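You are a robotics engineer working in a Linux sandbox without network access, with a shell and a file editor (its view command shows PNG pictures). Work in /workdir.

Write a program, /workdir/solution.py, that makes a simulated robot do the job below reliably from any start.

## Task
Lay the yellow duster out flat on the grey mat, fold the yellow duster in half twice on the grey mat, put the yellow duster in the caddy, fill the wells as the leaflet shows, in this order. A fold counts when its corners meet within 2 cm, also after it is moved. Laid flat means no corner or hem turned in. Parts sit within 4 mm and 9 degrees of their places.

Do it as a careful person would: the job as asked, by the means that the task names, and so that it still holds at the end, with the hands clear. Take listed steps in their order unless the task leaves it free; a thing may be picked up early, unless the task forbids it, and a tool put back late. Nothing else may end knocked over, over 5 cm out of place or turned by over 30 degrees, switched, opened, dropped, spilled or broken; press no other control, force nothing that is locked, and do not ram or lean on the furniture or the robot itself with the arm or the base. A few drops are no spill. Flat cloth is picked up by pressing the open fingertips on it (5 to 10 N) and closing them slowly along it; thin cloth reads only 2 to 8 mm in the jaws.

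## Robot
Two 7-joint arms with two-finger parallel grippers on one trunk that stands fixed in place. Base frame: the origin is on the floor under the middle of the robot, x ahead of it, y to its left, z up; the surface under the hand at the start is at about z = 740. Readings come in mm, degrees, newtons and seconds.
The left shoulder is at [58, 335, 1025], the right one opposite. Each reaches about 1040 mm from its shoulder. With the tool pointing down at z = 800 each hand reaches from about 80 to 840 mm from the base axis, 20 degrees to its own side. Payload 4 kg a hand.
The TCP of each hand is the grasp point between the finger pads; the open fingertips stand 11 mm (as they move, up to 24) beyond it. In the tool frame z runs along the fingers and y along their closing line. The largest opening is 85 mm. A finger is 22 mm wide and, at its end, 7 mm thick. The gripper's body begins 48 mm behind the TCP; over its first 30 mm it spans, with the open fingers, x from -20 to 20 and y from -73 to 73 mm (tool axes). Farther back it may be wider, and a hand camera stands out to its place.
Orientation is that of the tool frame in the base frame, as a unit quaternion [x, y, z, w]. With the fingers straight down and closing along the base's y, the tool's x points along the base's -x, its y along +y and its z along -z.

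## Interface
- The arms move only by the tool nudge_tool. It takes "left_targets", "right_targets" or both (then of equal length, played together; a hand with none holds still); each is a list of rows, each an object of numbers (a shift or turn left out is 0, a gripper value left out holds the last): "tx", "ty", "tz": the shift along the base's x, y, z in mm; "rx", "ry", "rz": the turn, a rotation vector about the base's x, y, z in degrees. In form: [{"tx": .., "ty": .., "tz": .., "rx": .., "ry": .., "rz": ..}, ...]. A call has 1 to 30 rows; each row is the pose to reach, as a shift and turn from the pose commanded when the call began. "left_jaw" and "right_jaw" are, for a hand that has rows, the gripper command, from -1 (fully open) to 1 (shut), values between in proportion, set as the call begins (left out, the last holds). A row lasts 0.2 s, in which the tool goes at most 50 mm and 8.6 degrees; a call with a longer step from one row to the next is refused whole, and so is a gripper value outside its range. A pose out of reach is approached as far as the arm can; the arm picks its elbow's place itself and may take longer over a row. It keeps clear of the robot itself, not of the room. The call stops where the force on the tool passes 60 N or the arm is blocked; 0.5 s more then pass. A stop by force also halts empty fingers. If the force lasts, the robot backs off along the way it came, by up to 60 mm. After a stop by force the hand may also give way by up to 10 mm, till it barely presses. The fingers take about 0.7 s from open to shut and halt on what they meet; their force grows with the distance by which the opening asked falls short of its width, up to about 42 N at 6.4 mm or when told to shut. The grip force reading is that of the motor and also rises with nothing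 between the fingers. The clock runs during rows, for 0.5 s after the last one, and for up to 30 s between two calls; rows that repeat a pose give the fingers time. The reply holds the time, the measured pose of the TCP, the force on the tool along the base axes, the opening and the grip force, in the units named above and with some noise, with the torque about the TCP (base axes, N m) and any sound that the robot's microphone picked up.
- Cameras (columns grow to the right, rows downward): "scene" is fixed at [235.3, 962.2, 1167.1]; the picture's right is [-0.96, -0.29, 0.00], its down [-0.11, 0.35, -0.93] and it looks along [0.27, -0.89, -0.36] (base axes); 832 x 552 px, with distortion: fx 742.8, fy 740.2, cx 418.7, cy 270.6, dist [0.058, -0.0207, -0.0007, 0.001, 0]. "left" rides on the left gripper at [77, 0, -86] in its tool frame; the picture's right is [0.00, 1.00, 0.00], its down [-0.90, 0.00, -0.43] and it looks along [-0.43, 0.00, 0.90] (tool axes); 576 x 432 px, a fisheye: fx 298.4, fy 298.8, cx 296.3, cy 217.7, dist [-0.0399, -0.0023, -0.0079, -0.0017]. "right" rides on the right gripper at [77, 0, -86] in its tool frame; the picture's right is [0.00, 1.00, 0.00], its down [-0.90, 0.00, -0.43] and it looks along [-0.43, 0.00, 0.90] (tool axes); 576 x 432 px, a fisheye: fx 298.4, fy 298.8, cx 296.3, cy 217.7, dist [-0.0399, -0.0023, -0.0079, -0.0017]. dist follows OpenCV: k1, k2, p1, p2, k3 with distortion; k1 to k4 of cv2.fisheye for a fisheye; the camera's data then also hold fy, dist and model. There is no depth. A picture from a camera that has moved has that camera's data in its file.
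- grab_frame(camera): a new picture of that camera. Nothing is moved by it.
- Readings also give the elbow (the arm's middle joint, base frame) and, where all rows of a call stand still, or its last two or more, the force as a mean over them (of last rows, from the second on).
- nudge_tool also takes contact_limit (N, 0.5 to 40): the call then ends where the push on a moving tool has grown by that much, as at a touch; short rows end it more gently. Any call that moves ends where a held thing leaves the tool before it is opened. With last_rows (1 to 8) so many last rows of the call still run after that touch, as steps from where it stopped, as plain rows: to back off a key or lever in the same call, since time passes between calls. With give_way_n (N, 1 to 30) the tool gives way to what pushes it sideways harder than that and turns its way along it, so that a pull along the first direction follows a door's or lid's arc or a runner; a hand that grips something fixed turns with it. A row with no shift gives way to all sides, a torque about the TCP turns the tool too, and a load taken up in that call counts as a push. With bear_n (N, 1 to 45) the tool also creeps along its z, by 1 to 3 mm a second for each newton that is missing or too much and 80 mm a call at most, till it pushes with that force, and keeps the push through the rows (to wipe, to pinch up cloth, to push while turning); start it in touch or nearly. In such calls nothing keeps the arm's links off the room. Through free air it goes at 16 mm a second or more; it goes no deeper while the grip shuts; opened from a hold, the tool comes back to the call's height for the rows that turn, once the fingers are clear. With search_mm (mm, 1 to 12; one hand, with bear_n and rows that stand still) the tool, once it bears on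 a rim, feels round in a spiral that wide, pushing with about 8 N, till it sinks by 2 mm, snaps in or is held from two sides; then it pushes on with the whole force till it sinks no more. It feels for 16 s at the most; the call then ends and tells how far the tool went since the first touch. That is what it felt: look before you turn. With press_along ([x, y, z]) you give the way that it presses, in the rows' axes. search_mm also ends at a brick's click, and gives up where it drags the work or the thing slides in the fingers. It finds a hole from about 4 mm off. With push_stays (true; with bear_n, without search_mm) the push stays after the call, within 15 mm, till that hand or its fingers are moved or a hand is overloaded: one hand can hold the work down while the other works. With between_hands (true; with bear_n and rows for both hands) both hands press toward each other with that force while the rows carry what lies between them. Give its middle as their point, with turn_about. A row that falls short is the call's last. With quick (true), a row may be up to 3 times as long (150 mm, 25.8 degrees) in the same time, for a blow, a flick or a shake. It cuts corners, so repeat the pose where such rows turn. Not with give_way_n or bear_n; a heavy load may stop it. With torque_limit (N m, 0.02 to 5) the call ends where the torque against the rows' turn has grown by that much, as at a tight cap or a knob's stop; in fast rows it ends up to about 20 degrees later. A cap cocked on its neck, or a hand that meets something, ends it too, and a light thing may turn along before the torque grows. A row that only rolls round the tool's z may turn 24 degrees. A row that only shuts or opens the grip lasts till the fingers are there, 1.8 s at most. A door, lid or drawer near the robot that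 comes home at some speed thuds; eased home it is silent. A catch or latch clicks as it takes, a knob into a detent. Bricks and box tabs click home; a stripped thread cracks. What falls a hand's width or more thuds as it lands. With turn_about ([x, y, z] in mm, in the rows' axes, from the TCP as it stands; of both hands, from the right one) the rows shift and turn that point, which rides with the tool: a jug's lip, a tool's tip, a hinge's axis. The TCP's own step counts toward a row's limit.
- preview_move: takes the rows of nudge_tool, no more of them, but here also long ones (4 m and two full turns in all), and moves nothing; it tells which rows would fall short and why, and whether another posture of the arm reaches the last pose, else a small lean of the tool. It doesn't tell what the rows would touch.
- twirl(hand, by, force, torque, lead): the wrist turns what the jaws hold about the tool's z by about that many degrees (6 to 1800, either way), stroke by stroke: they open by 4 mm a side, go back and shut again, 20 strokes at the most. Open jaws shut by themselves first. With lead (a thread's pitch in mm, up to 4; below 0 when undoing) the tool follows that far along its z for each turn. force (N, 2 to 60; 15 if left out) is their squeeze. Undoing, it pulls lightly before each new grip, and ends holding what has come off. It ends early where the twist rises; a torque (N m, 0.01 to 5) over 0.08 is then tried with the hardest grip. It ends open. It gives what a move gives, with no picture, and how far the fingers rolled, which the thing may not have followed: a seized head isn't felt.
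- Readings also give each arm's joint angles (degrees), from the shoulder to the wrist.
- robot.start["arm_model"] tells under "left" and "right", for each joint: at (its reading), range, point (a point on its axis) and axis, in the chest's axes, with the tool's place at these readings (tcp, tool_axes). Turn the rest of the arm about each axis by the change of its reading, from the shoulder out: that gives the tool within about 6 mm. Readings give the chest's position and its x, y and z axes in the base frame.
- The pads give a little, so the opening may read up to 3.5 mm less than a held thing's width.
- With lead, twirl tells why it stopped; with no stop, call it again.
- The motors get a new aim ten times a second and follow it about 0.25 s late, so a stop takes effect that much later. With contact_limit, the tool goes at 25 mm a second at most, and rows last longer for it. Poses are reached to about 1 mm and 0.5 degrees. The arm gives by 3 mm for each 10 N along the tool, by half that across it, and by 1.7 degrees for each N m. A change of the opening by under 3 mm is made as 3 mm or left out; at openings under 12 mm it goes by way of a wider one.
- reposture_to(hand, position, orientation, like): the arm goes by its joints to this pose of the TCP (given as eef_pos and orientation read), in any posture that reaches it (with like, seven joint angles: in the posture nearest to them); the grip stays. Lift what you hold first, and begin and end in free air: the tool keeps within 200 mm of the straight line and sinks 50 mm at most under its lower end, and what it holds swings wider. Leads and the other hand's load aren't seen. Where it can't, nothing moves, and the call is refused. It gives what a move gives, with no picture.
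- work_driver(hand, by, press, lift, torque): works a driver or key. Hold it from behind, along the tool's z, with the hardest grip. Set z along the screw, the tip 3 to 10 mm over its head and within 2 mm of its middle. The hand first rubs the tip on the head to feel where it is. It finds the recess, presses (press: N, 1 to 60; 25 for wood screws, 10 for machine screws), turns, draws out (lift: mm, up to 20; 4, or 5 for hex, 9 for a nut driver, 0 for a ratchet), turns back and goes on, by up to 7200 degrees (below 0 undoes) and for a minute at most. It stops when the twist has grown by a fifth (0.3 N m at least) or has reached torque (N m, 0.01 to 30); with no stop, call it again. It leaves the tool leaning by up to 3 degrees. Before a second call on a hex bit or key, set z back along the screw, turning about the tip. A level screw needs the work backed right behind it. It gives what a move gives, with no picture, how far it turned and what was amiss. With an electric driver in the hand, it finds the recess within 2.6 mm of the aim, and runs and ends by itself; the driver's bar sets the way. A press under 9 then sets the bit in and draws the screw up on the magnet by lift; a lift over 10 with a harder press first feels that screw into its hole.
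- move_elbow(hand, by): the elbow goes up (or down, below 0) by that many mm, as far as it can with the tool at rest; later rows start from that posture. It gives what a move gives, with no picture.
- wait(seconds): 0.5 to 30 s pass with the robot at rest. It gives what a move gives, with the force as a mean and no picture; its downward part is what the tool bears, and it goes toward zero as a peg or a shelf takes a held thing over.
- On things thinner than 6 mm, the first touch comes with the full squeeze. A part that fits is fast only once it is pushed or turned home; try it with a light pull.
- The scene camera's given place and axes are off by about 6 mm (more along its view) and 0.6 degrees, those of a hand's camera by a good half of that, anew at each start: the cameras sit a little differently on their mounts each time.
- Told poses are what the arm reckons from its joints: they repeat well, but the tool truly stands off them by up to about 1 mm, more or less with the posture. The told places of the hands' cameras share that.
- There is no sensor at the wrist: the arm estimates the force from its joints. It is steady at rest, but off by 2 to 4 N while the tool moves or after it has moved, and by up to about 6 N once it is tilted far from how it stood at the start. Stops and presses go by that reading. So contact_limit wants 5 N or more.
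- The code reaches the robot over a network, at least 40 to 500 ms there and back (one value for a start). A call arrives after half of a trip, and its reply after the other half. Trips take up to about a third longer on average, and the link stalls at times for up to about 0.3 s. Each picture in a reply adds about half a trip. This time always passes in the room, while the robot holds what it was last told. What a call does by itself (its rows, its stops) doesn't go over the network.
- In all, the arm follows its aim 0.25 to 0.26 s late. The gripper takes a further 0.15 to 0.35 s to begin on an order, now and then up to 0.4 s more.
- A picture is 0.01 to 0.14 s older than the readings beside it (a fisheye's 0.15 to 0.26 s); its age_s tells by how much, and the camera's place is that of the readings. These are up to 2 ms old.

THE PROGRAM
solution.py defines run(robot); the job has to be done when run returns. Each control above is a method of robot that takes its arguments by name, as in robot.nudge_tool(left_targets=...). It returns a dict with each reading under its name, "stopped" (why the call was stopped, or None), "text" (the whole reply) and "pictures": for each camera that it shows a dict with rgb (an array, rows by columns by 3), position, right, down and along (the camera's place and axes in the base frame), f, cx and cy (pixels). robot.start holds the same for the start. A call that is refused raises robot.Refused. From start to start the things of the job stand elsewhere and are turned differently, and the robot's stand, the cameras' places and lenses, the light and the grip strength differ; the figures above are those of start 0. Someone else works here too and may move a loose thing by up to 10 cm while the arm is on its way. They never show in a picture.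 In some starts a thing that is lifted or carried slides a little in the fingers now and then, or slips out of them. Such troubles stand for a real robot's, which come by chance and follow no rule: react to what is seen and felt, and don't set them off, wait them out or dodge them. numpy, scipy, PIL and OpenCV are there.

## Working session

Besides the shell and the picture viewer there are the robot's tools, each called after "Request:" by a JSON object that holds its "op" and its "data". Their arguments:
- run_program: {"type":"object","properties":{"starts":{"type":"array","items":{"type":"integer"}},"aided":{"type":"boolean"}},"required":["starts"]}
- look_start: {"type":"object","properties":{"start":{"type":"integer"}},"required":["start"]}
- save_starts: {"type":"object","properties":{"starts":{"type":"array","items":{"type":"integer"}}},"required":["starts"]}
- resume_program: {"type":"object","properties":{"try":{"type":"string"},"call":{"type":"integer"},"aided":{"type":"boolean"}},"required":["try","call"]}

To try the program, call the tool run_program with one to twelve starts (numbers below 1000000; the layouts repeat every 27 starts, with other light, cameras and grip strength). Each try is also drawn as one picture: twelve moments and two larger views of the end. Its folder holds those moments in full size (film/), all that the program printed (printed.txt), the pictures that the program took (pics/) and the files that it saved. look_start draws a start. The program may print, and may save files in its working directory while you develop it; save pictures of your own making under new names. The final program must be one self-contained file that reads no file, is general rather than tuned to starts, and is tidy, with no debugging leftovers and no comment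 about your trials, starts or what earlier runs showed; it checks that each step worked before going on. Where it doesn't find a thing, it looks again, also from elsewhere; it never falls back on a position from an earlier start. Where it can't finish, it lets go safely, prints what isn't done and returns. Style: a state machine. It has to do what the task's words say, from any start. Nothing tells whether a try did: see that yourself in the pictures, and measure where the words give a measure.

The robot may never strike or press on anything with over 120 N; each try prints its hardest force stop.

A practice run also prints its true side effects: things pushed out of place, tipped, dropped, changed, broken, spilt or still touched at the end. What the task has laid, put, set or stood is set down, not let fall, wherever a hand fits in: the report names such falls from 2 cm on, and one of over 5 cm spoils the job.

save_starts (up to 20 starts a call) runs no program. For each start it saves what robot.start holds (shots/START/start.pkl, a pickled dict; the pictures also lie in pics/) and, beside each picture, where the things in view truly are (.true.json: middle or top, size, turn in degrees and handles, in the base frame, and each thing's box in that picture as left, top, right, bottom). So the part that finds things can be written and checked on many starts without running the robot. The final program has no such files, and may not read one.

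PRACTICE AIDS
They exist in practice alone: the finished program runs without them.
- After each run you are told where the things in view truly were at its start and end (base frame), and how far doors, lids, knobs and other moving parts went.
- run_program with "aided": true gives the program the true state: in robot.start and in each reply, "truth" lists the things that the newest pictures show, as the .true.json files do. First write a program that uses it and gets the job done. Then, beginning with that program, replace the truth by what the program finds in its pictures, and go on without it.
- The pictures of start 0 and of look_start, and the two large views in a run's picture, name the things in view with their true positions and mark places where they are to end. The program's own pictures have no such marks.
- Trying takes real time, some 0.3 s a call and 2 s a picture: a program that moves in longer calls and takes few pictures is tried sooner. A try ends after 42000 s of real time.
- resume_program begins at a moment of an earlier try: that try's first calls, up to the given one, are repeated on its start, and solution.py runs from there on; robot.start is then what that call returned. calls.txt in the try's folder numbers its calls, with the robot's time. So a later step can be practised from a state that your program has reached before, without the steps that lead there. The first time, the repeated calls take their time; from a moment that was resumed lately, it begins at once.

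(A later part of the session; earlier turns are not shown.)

Request:
{"op": "run_program", "data": {"starts": [258,244,266,250,246,255,260,267], "aided": true}}

```text
start 258: the program ran to its end; ended at 230 s after 118 calls; force stops 0; side effects: sk cloth is still touched; picture: runs/082_start258/film.png
truly, at the start (base frame, mm): yellow duster middle [539.0, -368.0, 741.0], its own corners [[748.0, -438.0, 741.0], [611.0, -168.0, 745.0], [339.0, -302.0, 741.0], [476.0, -543.0, 709.0]], 100% lying open; grey mat top [432.0, -71.0, 744.0], turned -90.0 degrees; caddy top [392.0, 263.0, 746.0], turned -91.0 degrees; caddy middle [441.0, 262.0, 755.0], turned -91.0 degrees; silver paint bottle middle [408.0, 580.0, 755.0], turned -2.0 degrees; gold paint bottle middle [551.0, 576.0, 755.0], turned -5.0 degrees; black paint bottle middle [471.0, 590.0, 755.0], turned 178.0 degrees; white glue bottle middle [524.0, 471.0, 792.0], turned -59.0 degrees; red paint dauber middle [610.0, 406.0, 751.0], turned 89.0 degrees; blue paint dauber middle [447.0, 476.0, 776.0], turned -123.0 degrees; green paint dauber middle [341.0, 441.0, 776.0], turned 83.0 degrees; orange paint dauber middle [302.0, 582.0, 751.0], turned -178.0 degrees; grey mat middle [432.0, -71.0, 742.0], turned -90.0 degrees; bottle board middle [430.0, 470.0, 743.0], turned -90.0 degrees; caddy leaflet middle [761.0, 240.0, 873.0], turned -87.0 degrees
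truly, at the end (base frame, mm): yellow duster middle [366.0, -69.0, 750.0], its own corners [[459.0, -194.0, 745.0], [444.0, 55.0, 745.0], [425.0, 75.0, 746.0], [424.0, -219.0, 745.0]], 49% lying open; grey mat top [432.0, -71.0, 744.0], turned -90.0 degrees; caddy top [392.0, 263.0, 746.0], turned -91.0 degrees; caddy middle [441.0, 262.0, 755.0], turned -91.0 degrees; silver paint bottle middle [408.0, 580.0, 755.0], turned -2.0 degrees; gold paint bottle middle [551.0, 576.0, 755.0], turned -5.0 degrees; black paint bottle middle [471.0, 590.0, 755.0], turned 178.0 degrees; white glue bottle middle [524.0, 471.0, 792.0], turned -59.0 degrees; red paint dauber middle [610.0, 406.0, 751.0], turned 89.0 degrees; blue paint dauber middle [447.0, 476.0, 776.0], turned -123.0 degrees; green paint dauber middle [341.0, 441.0, 776.0], turned 83.0 degrees; orange paint dauber middle [302.0, 582.0, 751.0], turned -178.0 degrees; grey mat middle [432.0, -71.0, 742.0], turned -90.0 degrees; caddy leaflet middle [761.0, 240.0, 873.0], turned -87.0 degrees
fold_twice: the left hand does not hold the duster

start 244: the program ran to its end; ended at 273 s after 151 calls; force stops 0; side effects: none; picture: runs/082_start244/film.png
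truly, at the start (base frame, mm): yellow duster middle [610.0, -315.0, 741.0], its own corners [[812.0, -406.0, 741.0], [704.0, -124.0, 742.0], [419.0, -227.0, 741.0], [527.0, -496.0, 724.0]], 100% lying open; grey mat top [445.0, -8.0, 744.0], turned -94.0 degrees; caddy top [381.0, 320.0, 746.0], turned -90.0 degrees; caddy middle [430.0, 320.0, 755.0], turned -90.0 degrees; silver paint bottle middle [367.0, 637.0, 755.0], turned 178.0 degrees; gold paint bottle middle [548.0, 549.0, 783.0], turned -95.0 degrees; black paint bottle middle [460.0, 585.0, 783.0], turned 9.0 degrees; white glue bottle middle [543.0, 485.0, 792.0], turned -95.0 degrees; red paint dauber middle [366.0, 445.0, 766.0], turned -9.0 degrees; blue paint dauber middle [396.0, 503.0, 776.0], turned 39.0 degrees; green paint dauber middle [268.0, 599.0, 751.0], turned 86.0 degrees; orange paint dauber middle [386.0, 562.0, 776.0], turned -119.0 degrees; grey mat middle [445.0, -8.0, 742.0], turned -94.0 degrees; bottle board middle [441.0, 526.0, 743.0], turned -95.0 degrees; caddy leaflet middle [762.0, 305.0, 873.0], turned -89.0 degrees
truly, at the end (base frame, mm): yellow duster middle [377.0, 289.0, 764.0], its own corners [[428.0, 245.0, 747.0], [396.0, 277.0, 755.0], [322.0, 176.0, 748.0], [318.0, 185.0, 757.0]], 24% lying open; grey mat top [445.0, -8.0, 744.0], turned -94.0 degrees; caddy top [381.0, 320.0, 746.0], turned -90.0 degrees; caddy middle [430.0, 320.0, 755.0], turned -90.0 degrees; silver paint bottle middle [367.0, 637.0, 755.0], turned 178.0 degrees; gold paint bottle middle [548.0, 549.0, 783.0], turned -95.0 degrees; black paint bottle middle [460.0, 585.0, 783.0], turned 9.0 degrees; white glue bottle middle [543.0, 485.0, 792.0], turned -95.0 degrees; red paint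 dauber middle [366.0, 445.0, 766.0], turned -9.0 degrees; blue paint dauber middle [396.0, 503.0, 776.0], turned 39.0 degrees; green paint dauber middle [268.0, 599.0, 751.0], turned 86.0 degrees; orange paint dauber middle [386.0, 562.0, 776.0], turned -119.0 degrees; bottle board middle [441.0, 526.0, 743.0], turned -95.0 degrees; grey mat middle [445.0, -8.0, 742.0], turned -94.0 degrees; caddy leaflet middle [762.0, 305.0, 873.0], turned -89.0 degrees

start 266: the program ran to its end; ended at 244 s after 119 calls; force stops 0; side effects: sk cloth is still touched; picture: runs/082_start266/film.png
truly, at the start (base frame, mm): yellow duster middle [632.0, -336.0, 740.0], its own corners [[802.0, -477.0, 741.0], [772.0, -176.0, 742.0], [470.0, -201.0, 741.0], [502.0, -495.0, 728.0]], 100% lying open; grey mat top [445.0, 0.0, 744.0], turned -89.0 degrees; caddy top [367.0, 320.0, 746.0], turned -94.0 degrees; caddy middle [416.0, 316.0, 755.0], turned -94.0 degrees; silver paint bottle middle [545.0, 493.0, 783.0], turned 55.0 degrees; gold paint bottle middle [580.0, 569.0, 783.0], turned 25.0 degrees; black paint bottle middle [492.0, 583.0, 783.0], turned 63.0 degrees; white glue bottle middle [335.0, 591.0, 792.0], turned -34.0 degrees; red paint dauber middle [499.0, 516.0, 776.0], turned -180.0 degrees; blue paint dauber middle [430.0, 622.0, 751.0], turned 176.0 degrees; green paint dauber middle [397.0, 551.0, 776.0], turned 179.0 degrees; orange paint dauber middle [272.0, 530.0, 770.0], turned -174.0 degrees; grey mat middle [445.0, 0.0, 742.0], turned -89.0 degrees; bottle board middle [438.0, 525.0, 743.0], turned -95.0 degrees; caddy leaflet middle [766.0, 309.0, 873.0], turned -94.0 degrees
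truly, at the end (base frame, mm): yellow duster middle [389.0, 1.0, 764.0], its own corners [[479.0, -108.0, 745.0], [465.0, 107.0, 749.0], [461.0, 120.0, 745.0], [466.0, -110.0, 745.0]], 41% lying open; grey mat top [445.0, 0.0, 744.0], turned -89.0 degrees; caddy top [367.0, 320.0, 746.0], turned -94.0 degrees; caddy middle [416.0, 316.0, 755.0], turned -94.0 degrees; silver paint bottle middle [545.0, 493.0, 783.0], turned 55.0 degrees; gold paint bottle middle [580.0, 569.0, 783.0], turned 25.0 degrees; black paint bottle middle [492.0, 583.0, 783.0], turned 63.0 degrees; white glue bottle middle [335.0, 591.0, 792.0], turned -34.0 degrees; red paint dauber middle [499.0, 516.0, 776.0], turned -180.0 degrees; blue paint dauber middle [430.0, 622.0, 751.0], turned 176.0 degrees; green paint dauber middle [397.0, 551.0, 776.0], turned 179.0 degrees; orange paint dauber middle [272.0, 530.0, 770.0], turned -174.0 degrees; grey mat middle [445.0, 0.0, 742.0], turned -89.0 degrees; caddy leaflet middle [766.0, 309.0, 873.0], turned -94.0 degrees
fold_twice: the left hand does not hold the duster

start 250: the program ran to its end; ended at 315 s after 156 calls; force stops 0; side effects: none; picture: runs/082_start250/film.png
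truly, at the start (base frame, mm): yellow duster middle [687.0, -351.0, 741.0], its own corners [[878.0, -463.0, 741.0], [801.0, -171.0, 742.0], [506.0, -242.0, 741.0], [583.0, -535.0, 740.0]], 100% lying open; grey mat top [482.0, -50.0, 744.0], turned -92.0 degrees; caddy top [436.0, 276.0, 746.0], turned -91.0 degrees; caddy middle [485.0, 275.0, 755.0], turned -91.0 degrees; silver paint bottle middle [515.0, 438.0, 783.0], turned -90.0 degrees; gold paint bottle middle [584.0, 473.0, 783.0], turned -134.0 degrees; black paint bottle middle [481.0, 582.0, 755.0], turned -178.0 degrees; white glue bottle middle [464.0, 429.0, 792.0], turned 159.0 degrees; red paint dauber middle [337.0, 417.0, 776.0], turned -123.0 degrees; blue paint dauber middle [340.0, 508.0, 776.0], turned 118.0 degrees; green paint dauber middle [662.0, 419.0, 751.0], turned 90.0 degrees; orange paint dauber middle [402.0, 527.0, 776.0], turned 140.0 degrees; grey mat middle [482.0, -50.0, 742.0], turned -92.0 degrees; bottle board middle [480.0, 470.0, 743.0], turned -90.0 degrees; caddy leaflet middle [795.0, 301.0, 873.0], turned -88.0 degrees
truly, at the end (base frame, mm): yellow duster middle [436.0, 237.0, 763.0], its own corners [[506.0, 226.0, 747.0], [428.0, 232.0, 749.0], [351.0, 112.0, 746.0], [451.0, 113.0, 745.0]], 30% lying open; grey mat top [482.0, -50.0, 744.0], turned -92.0 degrees; caddy top [436.0, 276.0, 746.0], turned -91.0 degrees; caddy middle [485.0, 275.0, 755.0], turned -91.0 degrees; silver paint bottle middle [515.0, 438.0, 783.0], turned -90.0 degrees; gold paint bottle middle [584.0, 473.0, 783.0], turned -134.0 degrees; black paint bottle middle [481.0, 582.0, 755.0], turned -178.0 degrees; white glue bottle middle [464.0, 429.0, 792.0], turned 159.0 degrees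; red paint dauber middle [337.0, 417.0, 776.0], turned -123.0 degrees; blue paint dauber middle [340.0, 508.0, 776.0], turned 118.0 degrees; green paint dauber middle [662.0, 419.0, 751.0], turned 90.0 degrees; orange paint dauber middle [402.0, 527.0, 776.0], turned 140.0 degrees; bottle board middle [480.0, 470.0, 743.0], turned -90.0 degrees; caddy leaflet middle [795.0, 301.0, 873.0], turned -88.0 degrees; grey mat middle [482.0, -50.0, 742.0], turned -92.0 degrees

start 246: the program ran to its end; ended at 211 s after 110 calls; force stops 0; side effects: none; picture: runs/082_start246/film.png
truly, at the start (base frame, mm): yellow duster middle [668.0, -354.0, 741.0], its own corners [[882.0, -410.0, 741.0], [727.0, -150.0, 742.0], [465.0, -300.0, 741.0], [616.0, -549.0, 727.0]], 100% lying open; grey mat top [488.0, -52.0, 744.0], turned -92.0 degrees; caddy top [438.0, 261.0, 746.0], turned -87.0 degrees; caddy middle [487.0, 264.0, 755.0], turned -87.0 degrees; silver paint bottle middle [381.0, 506.0, 783.0], turned -108.0 degrees; gold paint bottle middle [593.0, 572.0, 755.0], turned 179.0 degrees; black paint bottle middle [662.0, 438.0, 755.0], turned 93.0 degrees; white glue bottle middle [572.0, 455.0, 792.0], turned -84.0 degrees; red paint dauber middle [290.0, 506.0, 751.0], turned -89.0 degrees; blue paint dauber middle [506.0, 497.0, 776.0], turned -174.0 degrees; green paint dauber middle [305.0, 419.0, 751.0], turned 90.0 degrees; orange paint dauber middle [528.0, 586.0, 751.0], turned 178.0 degrees; bottle board middle [480.0, 470.0, 743.0], turned -90.0 degrees; grey mat middle [488.0, -52.0, 742.0], turned -92.0 degrees; caddy leaflet middle [822.0, 271.0, 873.0], turned -100.0 degrees
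truly, at the end (base frame, mm): yellow duster middle [418.0, -41.0, 747.0], its own corners [[474.0, -191.0, 747.0], [502.0, 76.0, 745.0], [489.0, 104.0, 745.0], [476.0, -190.0, 747.0]], 48% lying open; grey mat top [488.0, -52.0, 744.0], turned -92.0 degrees; caddy top [438.0, 261.0, 746.0], turned -87.0 degrees; caddy middle [487.0, 264.0, 755.0], turned -87.0 degrees; silver paint bottle middle [381.0, 506.0, 783.0], turned -108.0 degrees; gold paint bottle middle [593.0, 572.0, 755.0], turned 179.0 degrees; black paint bottle middle [662.0, 438.0, 755.0], turned 93.0 degrees; white glue bottle middle [572.0, 455.0, 792.0], turned -84.0 degrees; red paint dauber middle [290.0, 506.0, 751.0], turned -89.0 degrees; blue paint dauber middle [506.0, 497.0, 776.0], turned -174.0 degrees; green paint dauber middle [305.0, 419.0, 751.0], turned 90.0 degrees; orange paint dauber middle [528.0, 586.0, 751.0], turned 178.0 degrees; grey mat middle [488.0, -52.0, 742.0], turned -92.0 degrees
fold_twice: the left hand does not hold the duster

start 255: the program ran to its end; ended at 228 s after 126 calls; force stops 0; side effects: none; picture: runs/082_start255/film.png
truly, at the start (base frame, mm): yellow duster middle [648.0, -307.0, 741.0], its own corners [[828.0, -436.0, 741.0], [778.0, -138.0, 742.0], [478.0, -182.0, 745.0], [528.0, -480.0, 741.0]], 100% lying open; grey mat top [490.0, -22.0, 744.0], turned -88.0 degrees; caddy top [446.0, 322.0, 746.0], turned -93.0 degrees; caddy middle [495.0, 320.0, 755.0], turned -93.0 degrees; silver paint bottle middle [365.0, 499.0, 783.0], turned -55.0 degrees; gold paint bottle middle [452.0, 580.0, 783.0], turned -13.0 degrees; black paint bottle middle [551.0, 500.0, 783.0], turned -14.0 degrees; white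 glue bottle middle [679.0, 522.0, 772.0], turned 68.0 degrees; red paint dauber middle [583.0, 584.0, 776.0], turned -178.0 degrees; blue paint dauber middle [338.0, 558.0, 776.0], turned 150.0 degrees; green paint dauber middle [390.0, 636.0, 751.0], turned -176.0 degrees; orange paint dauber middle [429.0, 528.0, 776.0], turned -91.0 degrees; bottle board middle [468.0, 528.0, 743.0], turned -87.0 degrees; grey mat middle [490.0, -22.0, 742.0], turned -88.0 degrees; caddy leaflet middle [807.0, 350.0, 873.0], turned -86.0 degrees
truly, at the end (base frame, mm): yellow duster middle [430.0, -28.0, 749.0], its own corners [[540.0, -136.0, 745.0], [504.0, 98.0, 745.0], [477.0, 121.0, 745.0], [490.0, -174.0, 745.0]], 49% lying open; grey mat top [490.0, -22.0, 744.0], turned -88.0 degrees; caddy top [446.0, 322.0, 746.0], turned -93.0 degrees; caddy middle [495.0, 320.0, 755.0], turned -93.0 degrees; silver paint bottle middle [365.0, 499.0, 783.0], turned -55.0 degrees; gold paint bottle middle [452.0, 580.0, 783.0], turned -13.0 degrees; black paint bottle middle [551.0, 500.0, 783.0], turned -14.0 degrees; white glue bottle middle [679.0, 522.0, 772.0], turned 68.0 degrees; red paint dauber middle [583.0, 584.0, 776.0], turned -178.0 degrees; blue paint dauber middle [338.0, 558.0, 776.0], turned 150.0 degrees; green paint dauber middle [390.0, 636.0, 751.0], turned -176.0 degrees; orange paint dauber middle [429.0, 528.0, 776.0], turned -91.0 degrees; grey mat middle [490.0, -22.0, 742.0], turned -88.0 degrees
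fold_twice: the left hand does not hold the duster

start 260: the program ran to its end; ended at 344 s after 158 calls; force stops 0; side effects: none; picture: runs/082_start260/film.png
truly, at the start (base frame, mm): yellow duster middle [662.0, -500.0, 741.0], its own corners [[869.0, -579.0, 741.0], [741.0, -304.0, 742.0], [465.0, -428.0, 741.0], [604.0, -600.0, 746.0]], 100% lying open; grey mat top [495.0, -170.0, 744.0], turned -88.0 degrees; caddy top [431.0, 170.0, 746.0], turned -90.0 degrees; caddy middle [480.0, 170.0, 755.0], turned -90.0 degrees; silver paint bottle middle [516.0, 360.0, 783.0], turned -82.0 degrees; gold paint bottle middle [576.0, 432.0, 783.0], turned -82.0 degrees; black paint bottle middle [488.0, 415.0, 783.0], turned 65.0 degrees; white glue bottle middle [672.0, 373.0, 757.0], turned -59.0 degrees; red paint dauber middle [415.0, 364.0, 776.0], turned -47.0 degrees; blue paint dauber middle [368.0, 405.0, 776.0], turned -82.0 degrees; green paint dauber middle [338.0, 359.0, 776.0], turned -118.0 degrees; orange paint dauber middle [382.0, 318.0, 776.0], turned -78.0 degrees; grey mat middle [495.0, -170.0, 742.0], turned -88.0 degrees; bottle board middle [477.0, 387.0, 743.0], turned -82.0 degrees; caddy leaflet middle [803.0, 181.0, 873.0], turned -88.0 degrees
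truly, at the end (base frame, mm): yellow duster middle [421.0, 145.0, 764.0], its own corners [[424.0, 99.0, 764.0], [491.0, 153.0, 765.0], [372.0, 24.0, 741.0], [341.0, 36.0, 783.0]], 26% lying open; grey mat top [496.0, -170.0, 744.0], turned -88.0 degrees; caddy top [431.0, 170.0, 746.0], turned -90.0 degrees; caddy middle [480.0, 170.0, 755.0], turned -90.0 degrees; silver paint bottle middle [516.0, 360.0, 783.0], turned -82.0 degrees; gold paint bottle middle [576.0, 432.0, 783.0], turned -82.0 degrees; black paint bottle middle [488.0, 415.0, 783.0], turned 65.0 degrees; white glue bottle middle [672.0, 373.0, 757.0], turned -59.0 degrees; red paint dauber middle [415.0, 364.0, 776.0], turned -47.0 degrees; blue paint dauber middle [368.0, 405.0, 776.0], turned -82.0 degrees; green paint dauber middle [338.0, 359.0, 776.0], turned -118.0 degrees; orange paint dauber middle [382.0, 318.0, 776.0], turned -78.0 degrees; bottle board middle [477.0, 387.0, 743.0], turned -82.0 degrees; caddy leaflet middle [803.0, 181.0, 873.0], turned -88.0 degrees; grey mat middle [496.0, -170.0, 742.0], turned -88.0 degrees

start 267: the program ran to its end; ended at 333 s after 169 calls; force stops 0; side effects: none; picture: runs/082_start267/film.png
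truly, at the start (base frame, mm): yellow duster middle [580.0, -333.0, 741.0], its own corners [[796.0, -381.0, 741.0], [632.0, -127.0, 746.0], [374.0, -287.0, 741.0], [536.0, -499.0, 769.0]], 100% lying open; grey mat top [502.0, 1.0, 744.0], turned -89.0 degrees; caddy top [447.0, 313.0, 746.0], turned -92.0 degrees; caddy middle [496.0, 312.0, 755.0], turned -92.0 degrees; silver paint bottle middle [402.0, 532.0, 783.0], turned 97.0 degrees; gold paint bottle middle [596.0, 593.0, 783.0], turned -41.0 degrees; black paint bottle middle [432.0, 487.0, 783.0], turned 25.0 degrees; white glue bottle middle [382.0, 658.0, 757.0], turned -165.0 degrees; red paint dauber middle [590.0, 451.0, 770.0], turned 144.0 degrees; blue paint dauber middle [457.0, 626.0, 751.0], turned 12.0 degrees; green paint dauber middle [504.0, 441.0, 751.0], turned -144.0 degrees; orange paint dauber middle [477.0, 514.0, 776.0], turned 53.0 degrees; grey mat middle [502.0, 1.0, 742.0], turned -89.0 degrees; bottle board middle [510.0, 541.0, 743.0], turned -78.0 degrees; caddy leaflet middle [816.0, 351.0, 873.0], turned -88.0 degrees
truly, at the end (base frame, mm): yellow duster middle [446.0, 313.0, 764.0], its own corners [[516.0, 262.0, 756.0], [462.0, 290.0, 764.0], [468.0, 260.0, 747.0], [511.0, 242.0, 749.0]], 20% lying open; grey mat top [503.0, 2.0, 744.0], turned -89.0 degrees; caddy top [447.0, 313.0, 746.0], turned -92.0 degrees; caddy middle [496.0, 312.0, 755.0], turned -92.0 degrees; silver paint bottle middle [402.0, 532.0, 783.0], turned 97.0 degrees; gold paint bottle middle [596.0, 593.0, 783.0], turned -41.0 degrees; black paint bottle middle [432.0, 487.0, 783.0], turned 25.0 degrees; white glue bottle middle [382.0, 658.0, 757.0], turned -165.0 degrees; red paint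 dauber middle [590.0, 451.0, 770.0], turned 144.0 degrees; blue paint dauber middle [457.0, 626.0, 751.0], turned 12.0 degrees; green paint dauber middle [504.0, 441.0, 751.0], turned -144.0 degrees; orange paint dauber middle [477.0, 514.0, 776.0], turned 53.0 degrees; bottle board middle [510.0, 541.0, 743.0], turned -78.0 degrees; grey mat middle [503.0, 2.0, 742.0], turned -89.0 degrees; caddy leaflet middle [816.0, 351.0, 873.0], turned -88.0 degrees
```

```bash
cd /workdir && ls && wc -l src/*.py dev/*.py && cat src/h_cloth.py
```

```text
__pycache__
build.py
crop.py
dev
devlib.py
lg.sh
lib.py
mont.py
pics
pics.py
pr.sh
runs
shots
solution.py
src
st.sh
start0
sv.py
tr.sh
truth.py
v
   91 src/a_geometry.py
  325 src/b_robot.py
  127 src/c_mat.py
   67 src/d_duster.py
  365 src/h_cloth.py
   44 src/y_job.py
    5 dev/_c.py
   14 dev/_rim.py
   19 dev/_smoke.py
   20 dev/_v.py
    1 dev/flat.py
   18 dev/lay.py
   44 dev/log.py
   27 dev/mock.py
    1 dev/starts.py
   36 dev/survey.py
    9 dev/var.py
 1213 total
# ---------------------------------------------------------------- handling the duster

PINCH = 46.0
GATHER = 38.0
DRAG, OFFSET, HEM_LEAN, HEM_INSET, SPINE_INSET, ALIGN, FOLD_INSET = 25, 0, 0, -2, 0, 0, 4
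GRIPS = {LEFT: np.array([23.0, -23, 0]), RIGHT: np.array([-20.0, -30, 0])}
PLEATS = {LEFT: -45, RIGHT: 0}
LEANS = {LEFT: (10, 50), RIGHT: (10, 44)}
CORNER_WAYS = np.array([toward(angle) for angle in (-45, 45, 135, 225)])
PRESS = {"bear_n": 7, "press_along": [0, 0, -1]}
SIGN = {LEFT: 1, RIGHT: -1}


def pad_at(point, tool, opening, outward):
    """The pose that has the outer pad's end over the point, the finger's lowest edge at its height."""
    across = tool[:, 1] * np.sign(tool[:, 1] @ outward)
    lift = max(0.0, -7 * across[2]) + 11 * abs(tool[2, 0])
    return point - tool[:, 2] * tip_length(opening) - across * opening / 2 + UP * lift, tool


def way_off_rim(site, point, wanted):
    """The tug at the point, nearest to the wanted one, that leaves the site all on the mat or all off it."""
    def beyond(points):
        over = np.abs(points[..., :2]) - MAT_HALF
        return np.where(over.max(-1) > 0, norm(np.maximum(over, 0)), over.max(-1))

    for size, angle in itertools.product(range(0, 61, 6), range(0, 360, 30)):
        by, margin = wanted + size * toward(angle), 5 if size else 0
        track = beyond(point + np.linspace(0, 1, 20)[:, None] * by)
        climbs = ((track[1:] < 14) & (track[1:] < track[:-1] - 0.01) & (track[:-1] > 0)).any()
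        if not climbs and (beyond(site + by).min() > 9 + margin or beyond(site + by).max() < -5 - margin):
            return by
    return wanted


class ClothHands(Rig):
    """The grips for cloth."""

    def press(self, hands):
        for _ in range(4):
            self.hold(hands, rows=3, **PRESS)
            if all(self.force(hand)[2] > PRESS["bear_n"] - 2.5 for hand in hands):
                return
        raise Setback("the fingertips found nothing to press on")

    def check_grip(self, hands, least=0.6):
        for hand in hands:
            if self.opening(hand) < least:
                raise Setback(f"the {hand} hand does not hold the duster")

    def touch(self, places, opening):
        """Bring the fingertips down on the places, which are points with tools, and press."""
        self.go({hand: [tips_on(point + UP * z, tool, opening) for z in (30, 2)] for hand, (point, tool) in places.items()})
        self.press(places)

    def ease(self, hands):
        """Rise until the fingertips are just clear."""
        heights = {hand: self.pose(hand)[0][2] + 1.2 for hand in hands}
        for _ in range(6):
            pressing = [hand for hand in hands if self.pose(hand)[0][2] < heights[hand]]
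            if pressing:
                self.nudge({hand: [{"tz": 3.0}] for hand in pressing})

    def tighten(self, hands):
        """Shut again those fingers that have halted short of their full squeeze."""
        weak = [hand for hand in hands if self.squeeze(hand) < 12]
        for opening in (5, 0) if weak else ():
            self.hold(weak, dict.fromkeys(weak, opening))

    def pinch(self, places, opening, steps=0):
        """Press the open fingertips on the cloth and close them slowly along it."""
        self.touch(places, opening)
        for gap in np.linspace(opening, 13, steps + 1)[1:]:
            self.hold(places, dict.fromkeys(places, gap), **PRESS)
        self.hold(places, dict.fromkeys(places, 0), rows=2, **PRESS)
        self.ease(places)
        self.tighten(places)
        self.check_grip(places, 1.0)

    def wipe(self, shifts, jaws=None):
        """Slide the fingertips along the cloth, pressing on it."""
        count = int(max(norm(by) for by in shifts.values()) / 8) + 1
        shares = np.minimum(np.arange(1, count + 2) / count, 1)[:30]
        self.nudge({hand: [{"tx": by[0] * k, "ty": by[1] * k} for k in shares] for hand, by in shifts.items()}, jaws, **PRESS)

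    def tug(self, tugs):
        """Drag the top layer with the shut fingertips. Each hand has a point and a shift."""
        places, other = {}, None
        for hand, (point, by) in sorted(tugs.items(), reverse=True):
            outward = unit(level(point - self.arms[hand].shoulder))
            tools = [attitude(180 - 70 * SIGN[hand], lean * outward) for lean in range(0, 46, 5)]
            tool = self.roomy(hand, tools, lambda tool: [tips_on(point + k * by + UP * 50, tool, 0) for k in (0, 1)], 8, other)
            places[hand], other = (point, tool), tips_on(point + by / 2 + UP * 25, tool, 0)
        self.fly({hand: tips_on(point + UP * 40, tool, 0) for hand, (point, tool) in places.items()}, dict.fromkeys(tugs, 0), TABLE_Z + 90)
        self.touch(places, 0)
        self.wipe({hand: by for hand, (_, by) in tugs.items()})
        self.rise(tugs, 50)

    def rise(self, hands, height):
        self.nudge({hand: [{"tz": height * k} for k in (0.3, 1.0)] for hand in hands})

    def scoop(self, hand, edge, inward, yaw):
        """Lift the cloth's edge with one finger, and shut on it."""
        def path(*steps):
            return {hand: [pad_at(edge + inward * way + UP * z, attitude(yaw, inward * lean), opening, -inward)
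                           for way, z, lean, opening in steps]}

        self.fly({hand: path((-12, 40, 12, 48))[hand][0]}, {hand: 48})
        self.go(path((-12, 1, 12, 48)), step=8)
        self.go(path((2, 1, 12, 48), (8, 5, 12, 48), (20, 14, 12, 48), (26, 15, 12, 48)), step=2)
        for step in ((26, 14, 7, 34), (26, 12, 2, 22), (26, 11, 0, 14), (26, 11, 0, 0)):
            self.move(path(step), {hand: step[3]}, step=3, swing=3)
        self.tighten([hand])
        self.check_grip([hand], 1.0)

    def carry(self, paths, **options):
        """Move with the cloth in the hands, and check that it is still there."""
        stopped = self.move(paths, **{"swing": 5, **options})
        self.check_grip(paths)
        if stopped:
            raise Setback(f"a move with the duster was stopped: {stopped}")


class DusterSteps:
    """The states that bring the duster from the table into the caddy."""

    def park(self, *hands):
        self.rig.fly({hand: (self.mat.at(-80, SIGN[hand] * 290, 240), self.mat.tool(180 - SIGN[hand] * 50)) for hand in hands})

    def see_mat_top(self, x, y):
        """The duster on the mat, seen by the left hand from more places until its whole outline is known."""
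        self.park(RIGHT)
        views = []
        for shift in ((0, 20), (0, -35), (0, 85), (-80, 0), (80, 0)):
            self.rig.fly({LEFT: self.rig.viewpoint(LEFT, self.mat.at(x + shift[0], y + shift[1]), 90, 380)}, {LEFT: 4})
            views.append(self.rig.look(LEFT))
            patch = Patch(views, self.mat, (-300, 300), (-300, 300))
            if patch.is_edge.all():
                break
        return patch

    def find_duster(self):
        """Look for the duster beside the mat, from more places until its left corners are seen."""
        views, aim = [], self.mat.at(160, -310)
        for yaw, distance in ((290, 400), (200, 400), (120, 400), (200, 480)):
            views.append(self.rig.look_at(RIGHT, aim, yaw, distance))
            try:
                patch = Patch(views[::-1], self.mat, (-300, 600), (-620, 300), -3)
            except Setback:
                aim = self.mat.at(0, -150)
                continue
            aim = self.mat.world(patch.centre)
            if all(corner is not None for corner in patch.corners()[1:3]) and patch.is_edge.mean() > 0.85:
                self.duster = patch
                return self.clear_corners
        raise Setback("the duster's corners were not found")

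    def left_edge(self):
        """The duster's left corners by the hand that takes them, and that edge's frame."""
        far, near = self.duster.corners()[1:3]
        return {LEFT: near, RIGHT: far}, Frame([0, 0, 0], heading(far - near))

    def corner_pose(self, hand, point, turned, other=None):
        """The pose at a corner, the left edge being turned so far; the hand leans as little as its room allows."""
        way = toward(self.mat.yaw + turned + PLEATS[hand])
        poses = [tips_on(point, attitude(heading(way) + 180, lean * way), 0) for lean in range(*LEANS[hand], 2)]
        return self.rig.roomy(hand, poses, lambda pose: [pose], 8, other)

    def corner_paths(self, steps):
        """Both hands' poses for steps that give each hand's point and how far the left edge is turned."""
        right = [self.corner_pose(RIGHT, points[RIGHT], turned) for points, turned in steps]
        left = [self.corner_pose(LEFT, points[LEFT], turned, other) for (points, turned), other in zip(steps, right)]
        return {LEFT: left, RIGHT: right}

    def clear_corners(self):
        """Tug a corner aside if it is too far away, or if its pinch would lie across the mat's rim."""
        corners, edge = self.left_edge()

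        def in_reach(pull):
            return all(self.rig.arms[hand].slack(self.corner_pose(hand, self.mat.world(
                corner + edge.world(GRIPS[hand]) - edge.ex * pull), edge.yaw)) > 4 for hand, corner in corners.items())

        pull = 0 if in_reach(0) else next((pull + 25 for pull in range(10, 200, 10) if in_reach(pull)), 0)
        for hand, corner in corners.items():
            site = corner + edge.world([GRIPS[hand] + toward(PLEATS[hand] + 90) * across * (GATHER / 2 + 7) - [drawn, 0, 0]
                                        for across in (-1, 0, 1) for drawn in (0, 14 * (hand == RIGHT))])
            point = corner + edge.at(SIGN[hand] * 14, -14)
            by = way_off_rim(site, point, -edge.ex * pull * (hand == LEFT))
            if norm(by) > 0:
                self.rig.tug({RIGHT: (self.mat.world(point + UP * 3), by @ self.mat.axes)})
                return self.find_duster
        return self.lay_flat

    def pinch_corner(self, hand, corner, edge, tool):
        """Look at the corner again from close by, then pinch it."""
        rig, mat = self.rig, self.mat
        behind = mat.world(corner + edge.world(GRIPS[hand])) - tool @ [20, 0, 65]
        rig.fly({hand: tips_on(behind + UP * 15, tool, GATHER)}, {hand: GATHER}, TABLE_Z + 90)
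        near = [(value - 70, value + 70) for value in corner[:2]]
        seen = Patch([rig.look(hand)], mat, *near, corner[2]).corner(edge.yaw + 90 + 45 * SIGN[hand])
        if seen is None or norm(seen - corner) > 35:
            raise Setback("the duster's corner is not where it was")
        point = mat.world(seen + edge.world(GRIPS[hand]))
        rig.pinch({hand: (point + UP * 2, tool)}, GATHER)
        return point

    def lay_flat(self):
        """Pinch the two left corners, let the duster hang out beside the mat and draw it down onto it."""
        rig, mat = self.rig, self.mat
        corners, edge = self.left_edge()
        above = self.corner_paths([({hand: mat.world(corners[hand] + edge.world(GRIPS[hand])) + UP * 30 for hand in HANDS}, edge.yaw)])
        rig.fly({RIGHT: self.corner_pose(RIGHT, mat.world(corners[RIGHT] + [-30, -60, 100]), edge.yaw)}, height=TABLE_Z + 120)
        grips = {LEFT: self.pinch_corner(LEFT, corners[LEFT], edge, above[LEFT][0][1])}
        grips[RIGHT] = self.pinch_corner(RIGHT, corners[RIGHT] - edge.ex * GATHER / 3, edge, above[RIGHT][0][1])

        outward = {LEFT: toward(mat.yaw + 135), RIGHT: mat.ey}
        ends = {hand: mat.world(GRIPS[hand] + [-SIGN[hand] * DUSTER / 2, DUSTER / 2, 1]) - outward[hand] * GATHER / 2 for hand in HANDS}
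        hung = {hand: ends[hand] - mat.ey * 280 + UP * (mat.local(ends[hand])[1] + 160) for hand in HANDS}

        def short_of(points, *ways):
            return [({hand: points[hand] - mat.ey * back + UP * z for hand in HANDS}, 0) for back, z in ways]

        rig.carry(self.corner_paths([({hand: grips[hand] + (hung[hand] - grips[hand]) * [t, t, t ** 0.7] for hand in HANDS},
                                      edge.yaw * (1 - t)) for t in np.linspace(0, 1, 9)[1:]]), step=25)
        rig.carry(self.corner_paths(short_of(hung, (-20, -30)) + short_of(ends, (50, 60), (-25, 30))), step=20)
        rig.carry(self.corner_paths(short_of(ends, (-46, 8))), step=8)
        rig.hold(HANDS, dict.fromkeys(HANDS, GATHER))
        rig.rise(HANDS, 50)
        self.stretches = 0
        return self.check_flat

    def note(self, *a):
        pass

    def peek(self):
        pass

    def check_flat(self):
        """Go on to fold if the duster lies square and flat."""
        self.duster = patch = self.see_mat_top(-10, (30, 0, 15)[min(self.stretches, 2)])
        corners = patch.corners(0)
        if any(corner is None for corner in corners):
            raise Setback("a corner of the duster is hidden")
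        sides = norm(np.roll(corners, -1, 0) - corners)
        self.note(sides.round(), patch.hollows(corners).round(), round(patch.area / DUSTER ** 2, 3))
        if self.stretches > 1 and min(sides) > DUSTER - 10 and max(patch.hollows(corners)) < 15 and np.abs(corners).max() < MAT_HALF - 12:
            return self.fold_once
        return self.stretch

    def stretch(self):
        """Draw the two corners of a side to their places. The first pull, at the right side, unrolls the left hem."""
        corners = self.duster.corners(0)
        gaps = level(CORNER_WAYS * (DUSTER / np.sqrt(2) + 1) - corners)
        sides = [{LEFT: 3, RIGHT: 0}, {LEFT: 2, RIGHT: 1}, {LEFT: 2, RIGHT: 3}, {LEFT: 1, RIGHT: 0}]
        if self.stretches == 0:
            gaps[:, 1] -= 18
        pair = sides[self.stretches] if self.stretches < 2 else max(
            sides, key=lambda pair: sum(norm(gaps[k]) + gaps[k] @ CORNER_WAYS[k] for k in pair.values()))
        self.stretches += 1
        self.rig.tug({hand: (self.mat.world(corners[k] - CORNER_WAYS[k] * 18), gaps[k] @ self.mat.axes) for hand, k in pair.items()})
        return self.check_flat

    def double(self, grips, tools, way, hems):
        """Pinch both ends of a crease, let the halves hang from it, and lay them down along the way.

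        Grips and way are in the mat's frame; the hems come to lie that far along the way.
        """
        rig, mat = self.rig, self.mat
        across = np.abs(np.cross(way, UP))
        crease = grips[LEFT] - grips[RIGHT]
        apart = np.sign(crease @ across)
        askew = turn(UP * wrap(heading(crease) - heading(across * apart)))
        places = {hand: (mat.world(grips[hand]), askew @ tools[hand]) for hand in HANDS}
        rig.fly({hand: tips_on(point + UP * 50, tool, PINCH) for hand, (point, tool) in places.items()}, dict.fromkeys(HANDS, PINCH))
        rig.pinch(places, PINCH, 7)
        self.peek()
        sides = {hand: grips[hand] @ across for hand in HANDS}

        def path(*steps):
            poses = {LEFT: [], RIGHT: []}
            for (along, z), hand in itertools.product(steps, (RIGHT, LEFT)):
                point = mat.world(way * (hems + along) + across * sides[hand] + UP * z)
                choices = [tips_on(point, turn(np.cross(UP, lean * way @ mat.axes)) @ tools[hand], 0) for lean in (12, 18, 6, 24, 0, 30, -6, -12)]
                poses[hand].append(rig.roomy(hand, choices, lambda pose: [pose], 4, poses[RIGHT][-1] if hand == LEFT else None))
            return poses

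        hung = (-20 - DRAG, 150)
        rig.carry({hand: [(rig.pose(hand)[0] + UP * 70, rig.pose(hand)[1])] + poses for hand, poses in path(hung).items()}, step=20)
        pulls = []
        while len(pulls) < 6 and (len(pulls) < 2 or pulls[-1] < pulls[0] + 1.5) and max(pulls, default=0) < 3.5:
            sides = {hand: sides[hand] + 1.5 * apart * SIGN[hand] for hand in HANDS}
            rig.carry(path(hung))
            pulls.append((rig.force(RIGHT) - rig.force(LEFT)) @ (across @ mat.axes) * apart / 2)
        self.note("pulls", np.round(pulls, 1))
        self.peek()
        rig.carry(path((-DRAG, 136), (22 - DRAG, 116), (64 - DRAG, 76), (110 - DRAG, 28), (126 - DRAG, 10), (126, 9)), step=10)
        self.peek()
        rig.move(path((134, 12)), dict.fromkeys(HANDS, 22), step=4)
        rig.go(path((162, 16), (166, 80)), step=10)

    def fold_once(self):
        """Fold by the middles of the side edges. The far half comes on top, the hems to the mat's middle."""
        patch = self.duster
        corners = patch.corners()
        middles = {LEFT: (corners[1] + corners[2]) / 2, RIGHT: (corners[0] + corners[3]) / 2}
        for hand, middle in middles.items():
            middle[0] += OFFSET
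            middle[1] = SIGN[hand] * (patch.extent(90 * SIGN[hand], middle[0] - 35, middle[0] + 35) - 14)
        self.double(middles, {LEFT: self.mat.tool(90), RIGHT: self.mat.tool(270)}, np.array([-1.0, 0, 0]), 0)
        return self.check_strip

    def check_strip(self):
        """Go on to the second fold if the halves of the strip cover each other."""
        self.duster = patch = self.see_mat_top(-75, 0)
        hem = patch.extent(0, -100, 100)
        left, right = patch.extent(90, hem - 24, hem - 16), -patch.extent(270, hem - 24, hem - 16)
        self.note("strip", round(left - right), round(hem))
        if ALIGN and left - right > 302 and self.stretches < 10:
            self.stretches = 10
            self.rig.tug({LEFT: (self.mat.at(hem - 22, left - 32, 2), self.mat.ey * (left - right - 298) - self.mat.ex * 2)})
            return self.check_strip
        return self.fold_twice

    def fold_twice(self):
        """Fold by the middles of the spine and the hems. There the lower hem stands out, and is pinched."""
        patch = self.duster
        near, far = -patch.extent(180, -100, 100), patch.extent(0, -100, 100)
        spine_y = (patch.extent(90, near + 8, near + 16) - patch.extent(270, near + 8, near + 16)) / 2
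        hem_y = patch.extent(90, far - 24, far - 16) - 146
        grips = {LEFT: np.array([SPINE_INSET - patch.extent(180, spine_y - 20, spine_y + 20), spine_y, 3]),
                 RIGHT: np.array([patch.extent(0, hem_y - 20, hem_y + 20) - HEM_INSET, hem_y, 1])}
        self.note("grips", grips[LEFT].round(), grips[RIGHT].round())
        tools = {LEFT: self.mat.tool(0), RIGHT: self.mat.tool(180, -HEM_LEAN)}
        self.double(grips, tools, np.array([0, 1.0, 0]), np.clip(-self.mat.origin[1] - 100, -120, 10))
        return self.check_packet

    def check_packet(self):
        self.duster = self.see_mat_top(-75, 30)
        return self.stow

    def stow(self):
        """Take the packet by the middle of its fold and lay it into the caddy's bay."""
        rig, mat, bay, patch = self.rig, self.mat, self.bay, self.duster
        x = patch.centre[0]
        fold = mat.at(x, patch.extent(90, x - 15, x + 15))
        tool = mat.tool(90)
        rig.fly({LEFT: tips_on(fold - mat.ey * FOLD_INSET + UP * 60, tool, 40)}, {LEFT: 40})
        rig.pinch({LEFT: (fold - mat.ey * FOLD_INSET + UP * 5, tool)}, 40, 6)
        self.peek()
        rig.carry({LEFT: [tips_at(fold + mat.ey * y + UP * z, tool) for y, z in ((-15, 50), (-50, 110), (-80, 200))]}, step=12)

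        def path(*steps):
            return {LEFT: [tips_at(bay.at(0, y - 74, z), bay.tool(90, 0, -lean)) for y, z, lean in steps]}

        rig.carry(path((-5, 200, 0), (-5, 160, 0)), step=20)
        self.peek()
        rig.carry(path((10, 142, 5), (28, 124, 10), (68, 86, 12), (120, 32, 12), (145, 8, 10)), step=10)
        self.peek()
        rig.hold([LEFT], {LEFT: 40})
        rig.go(path((150, 26, 4), (152, 120, 0)), step=12)
        return self.check_stowed

    def check_stowed(self):
        self.rig.look_at(LEFT, self.bay.origin, 90, 300)
        return None
```

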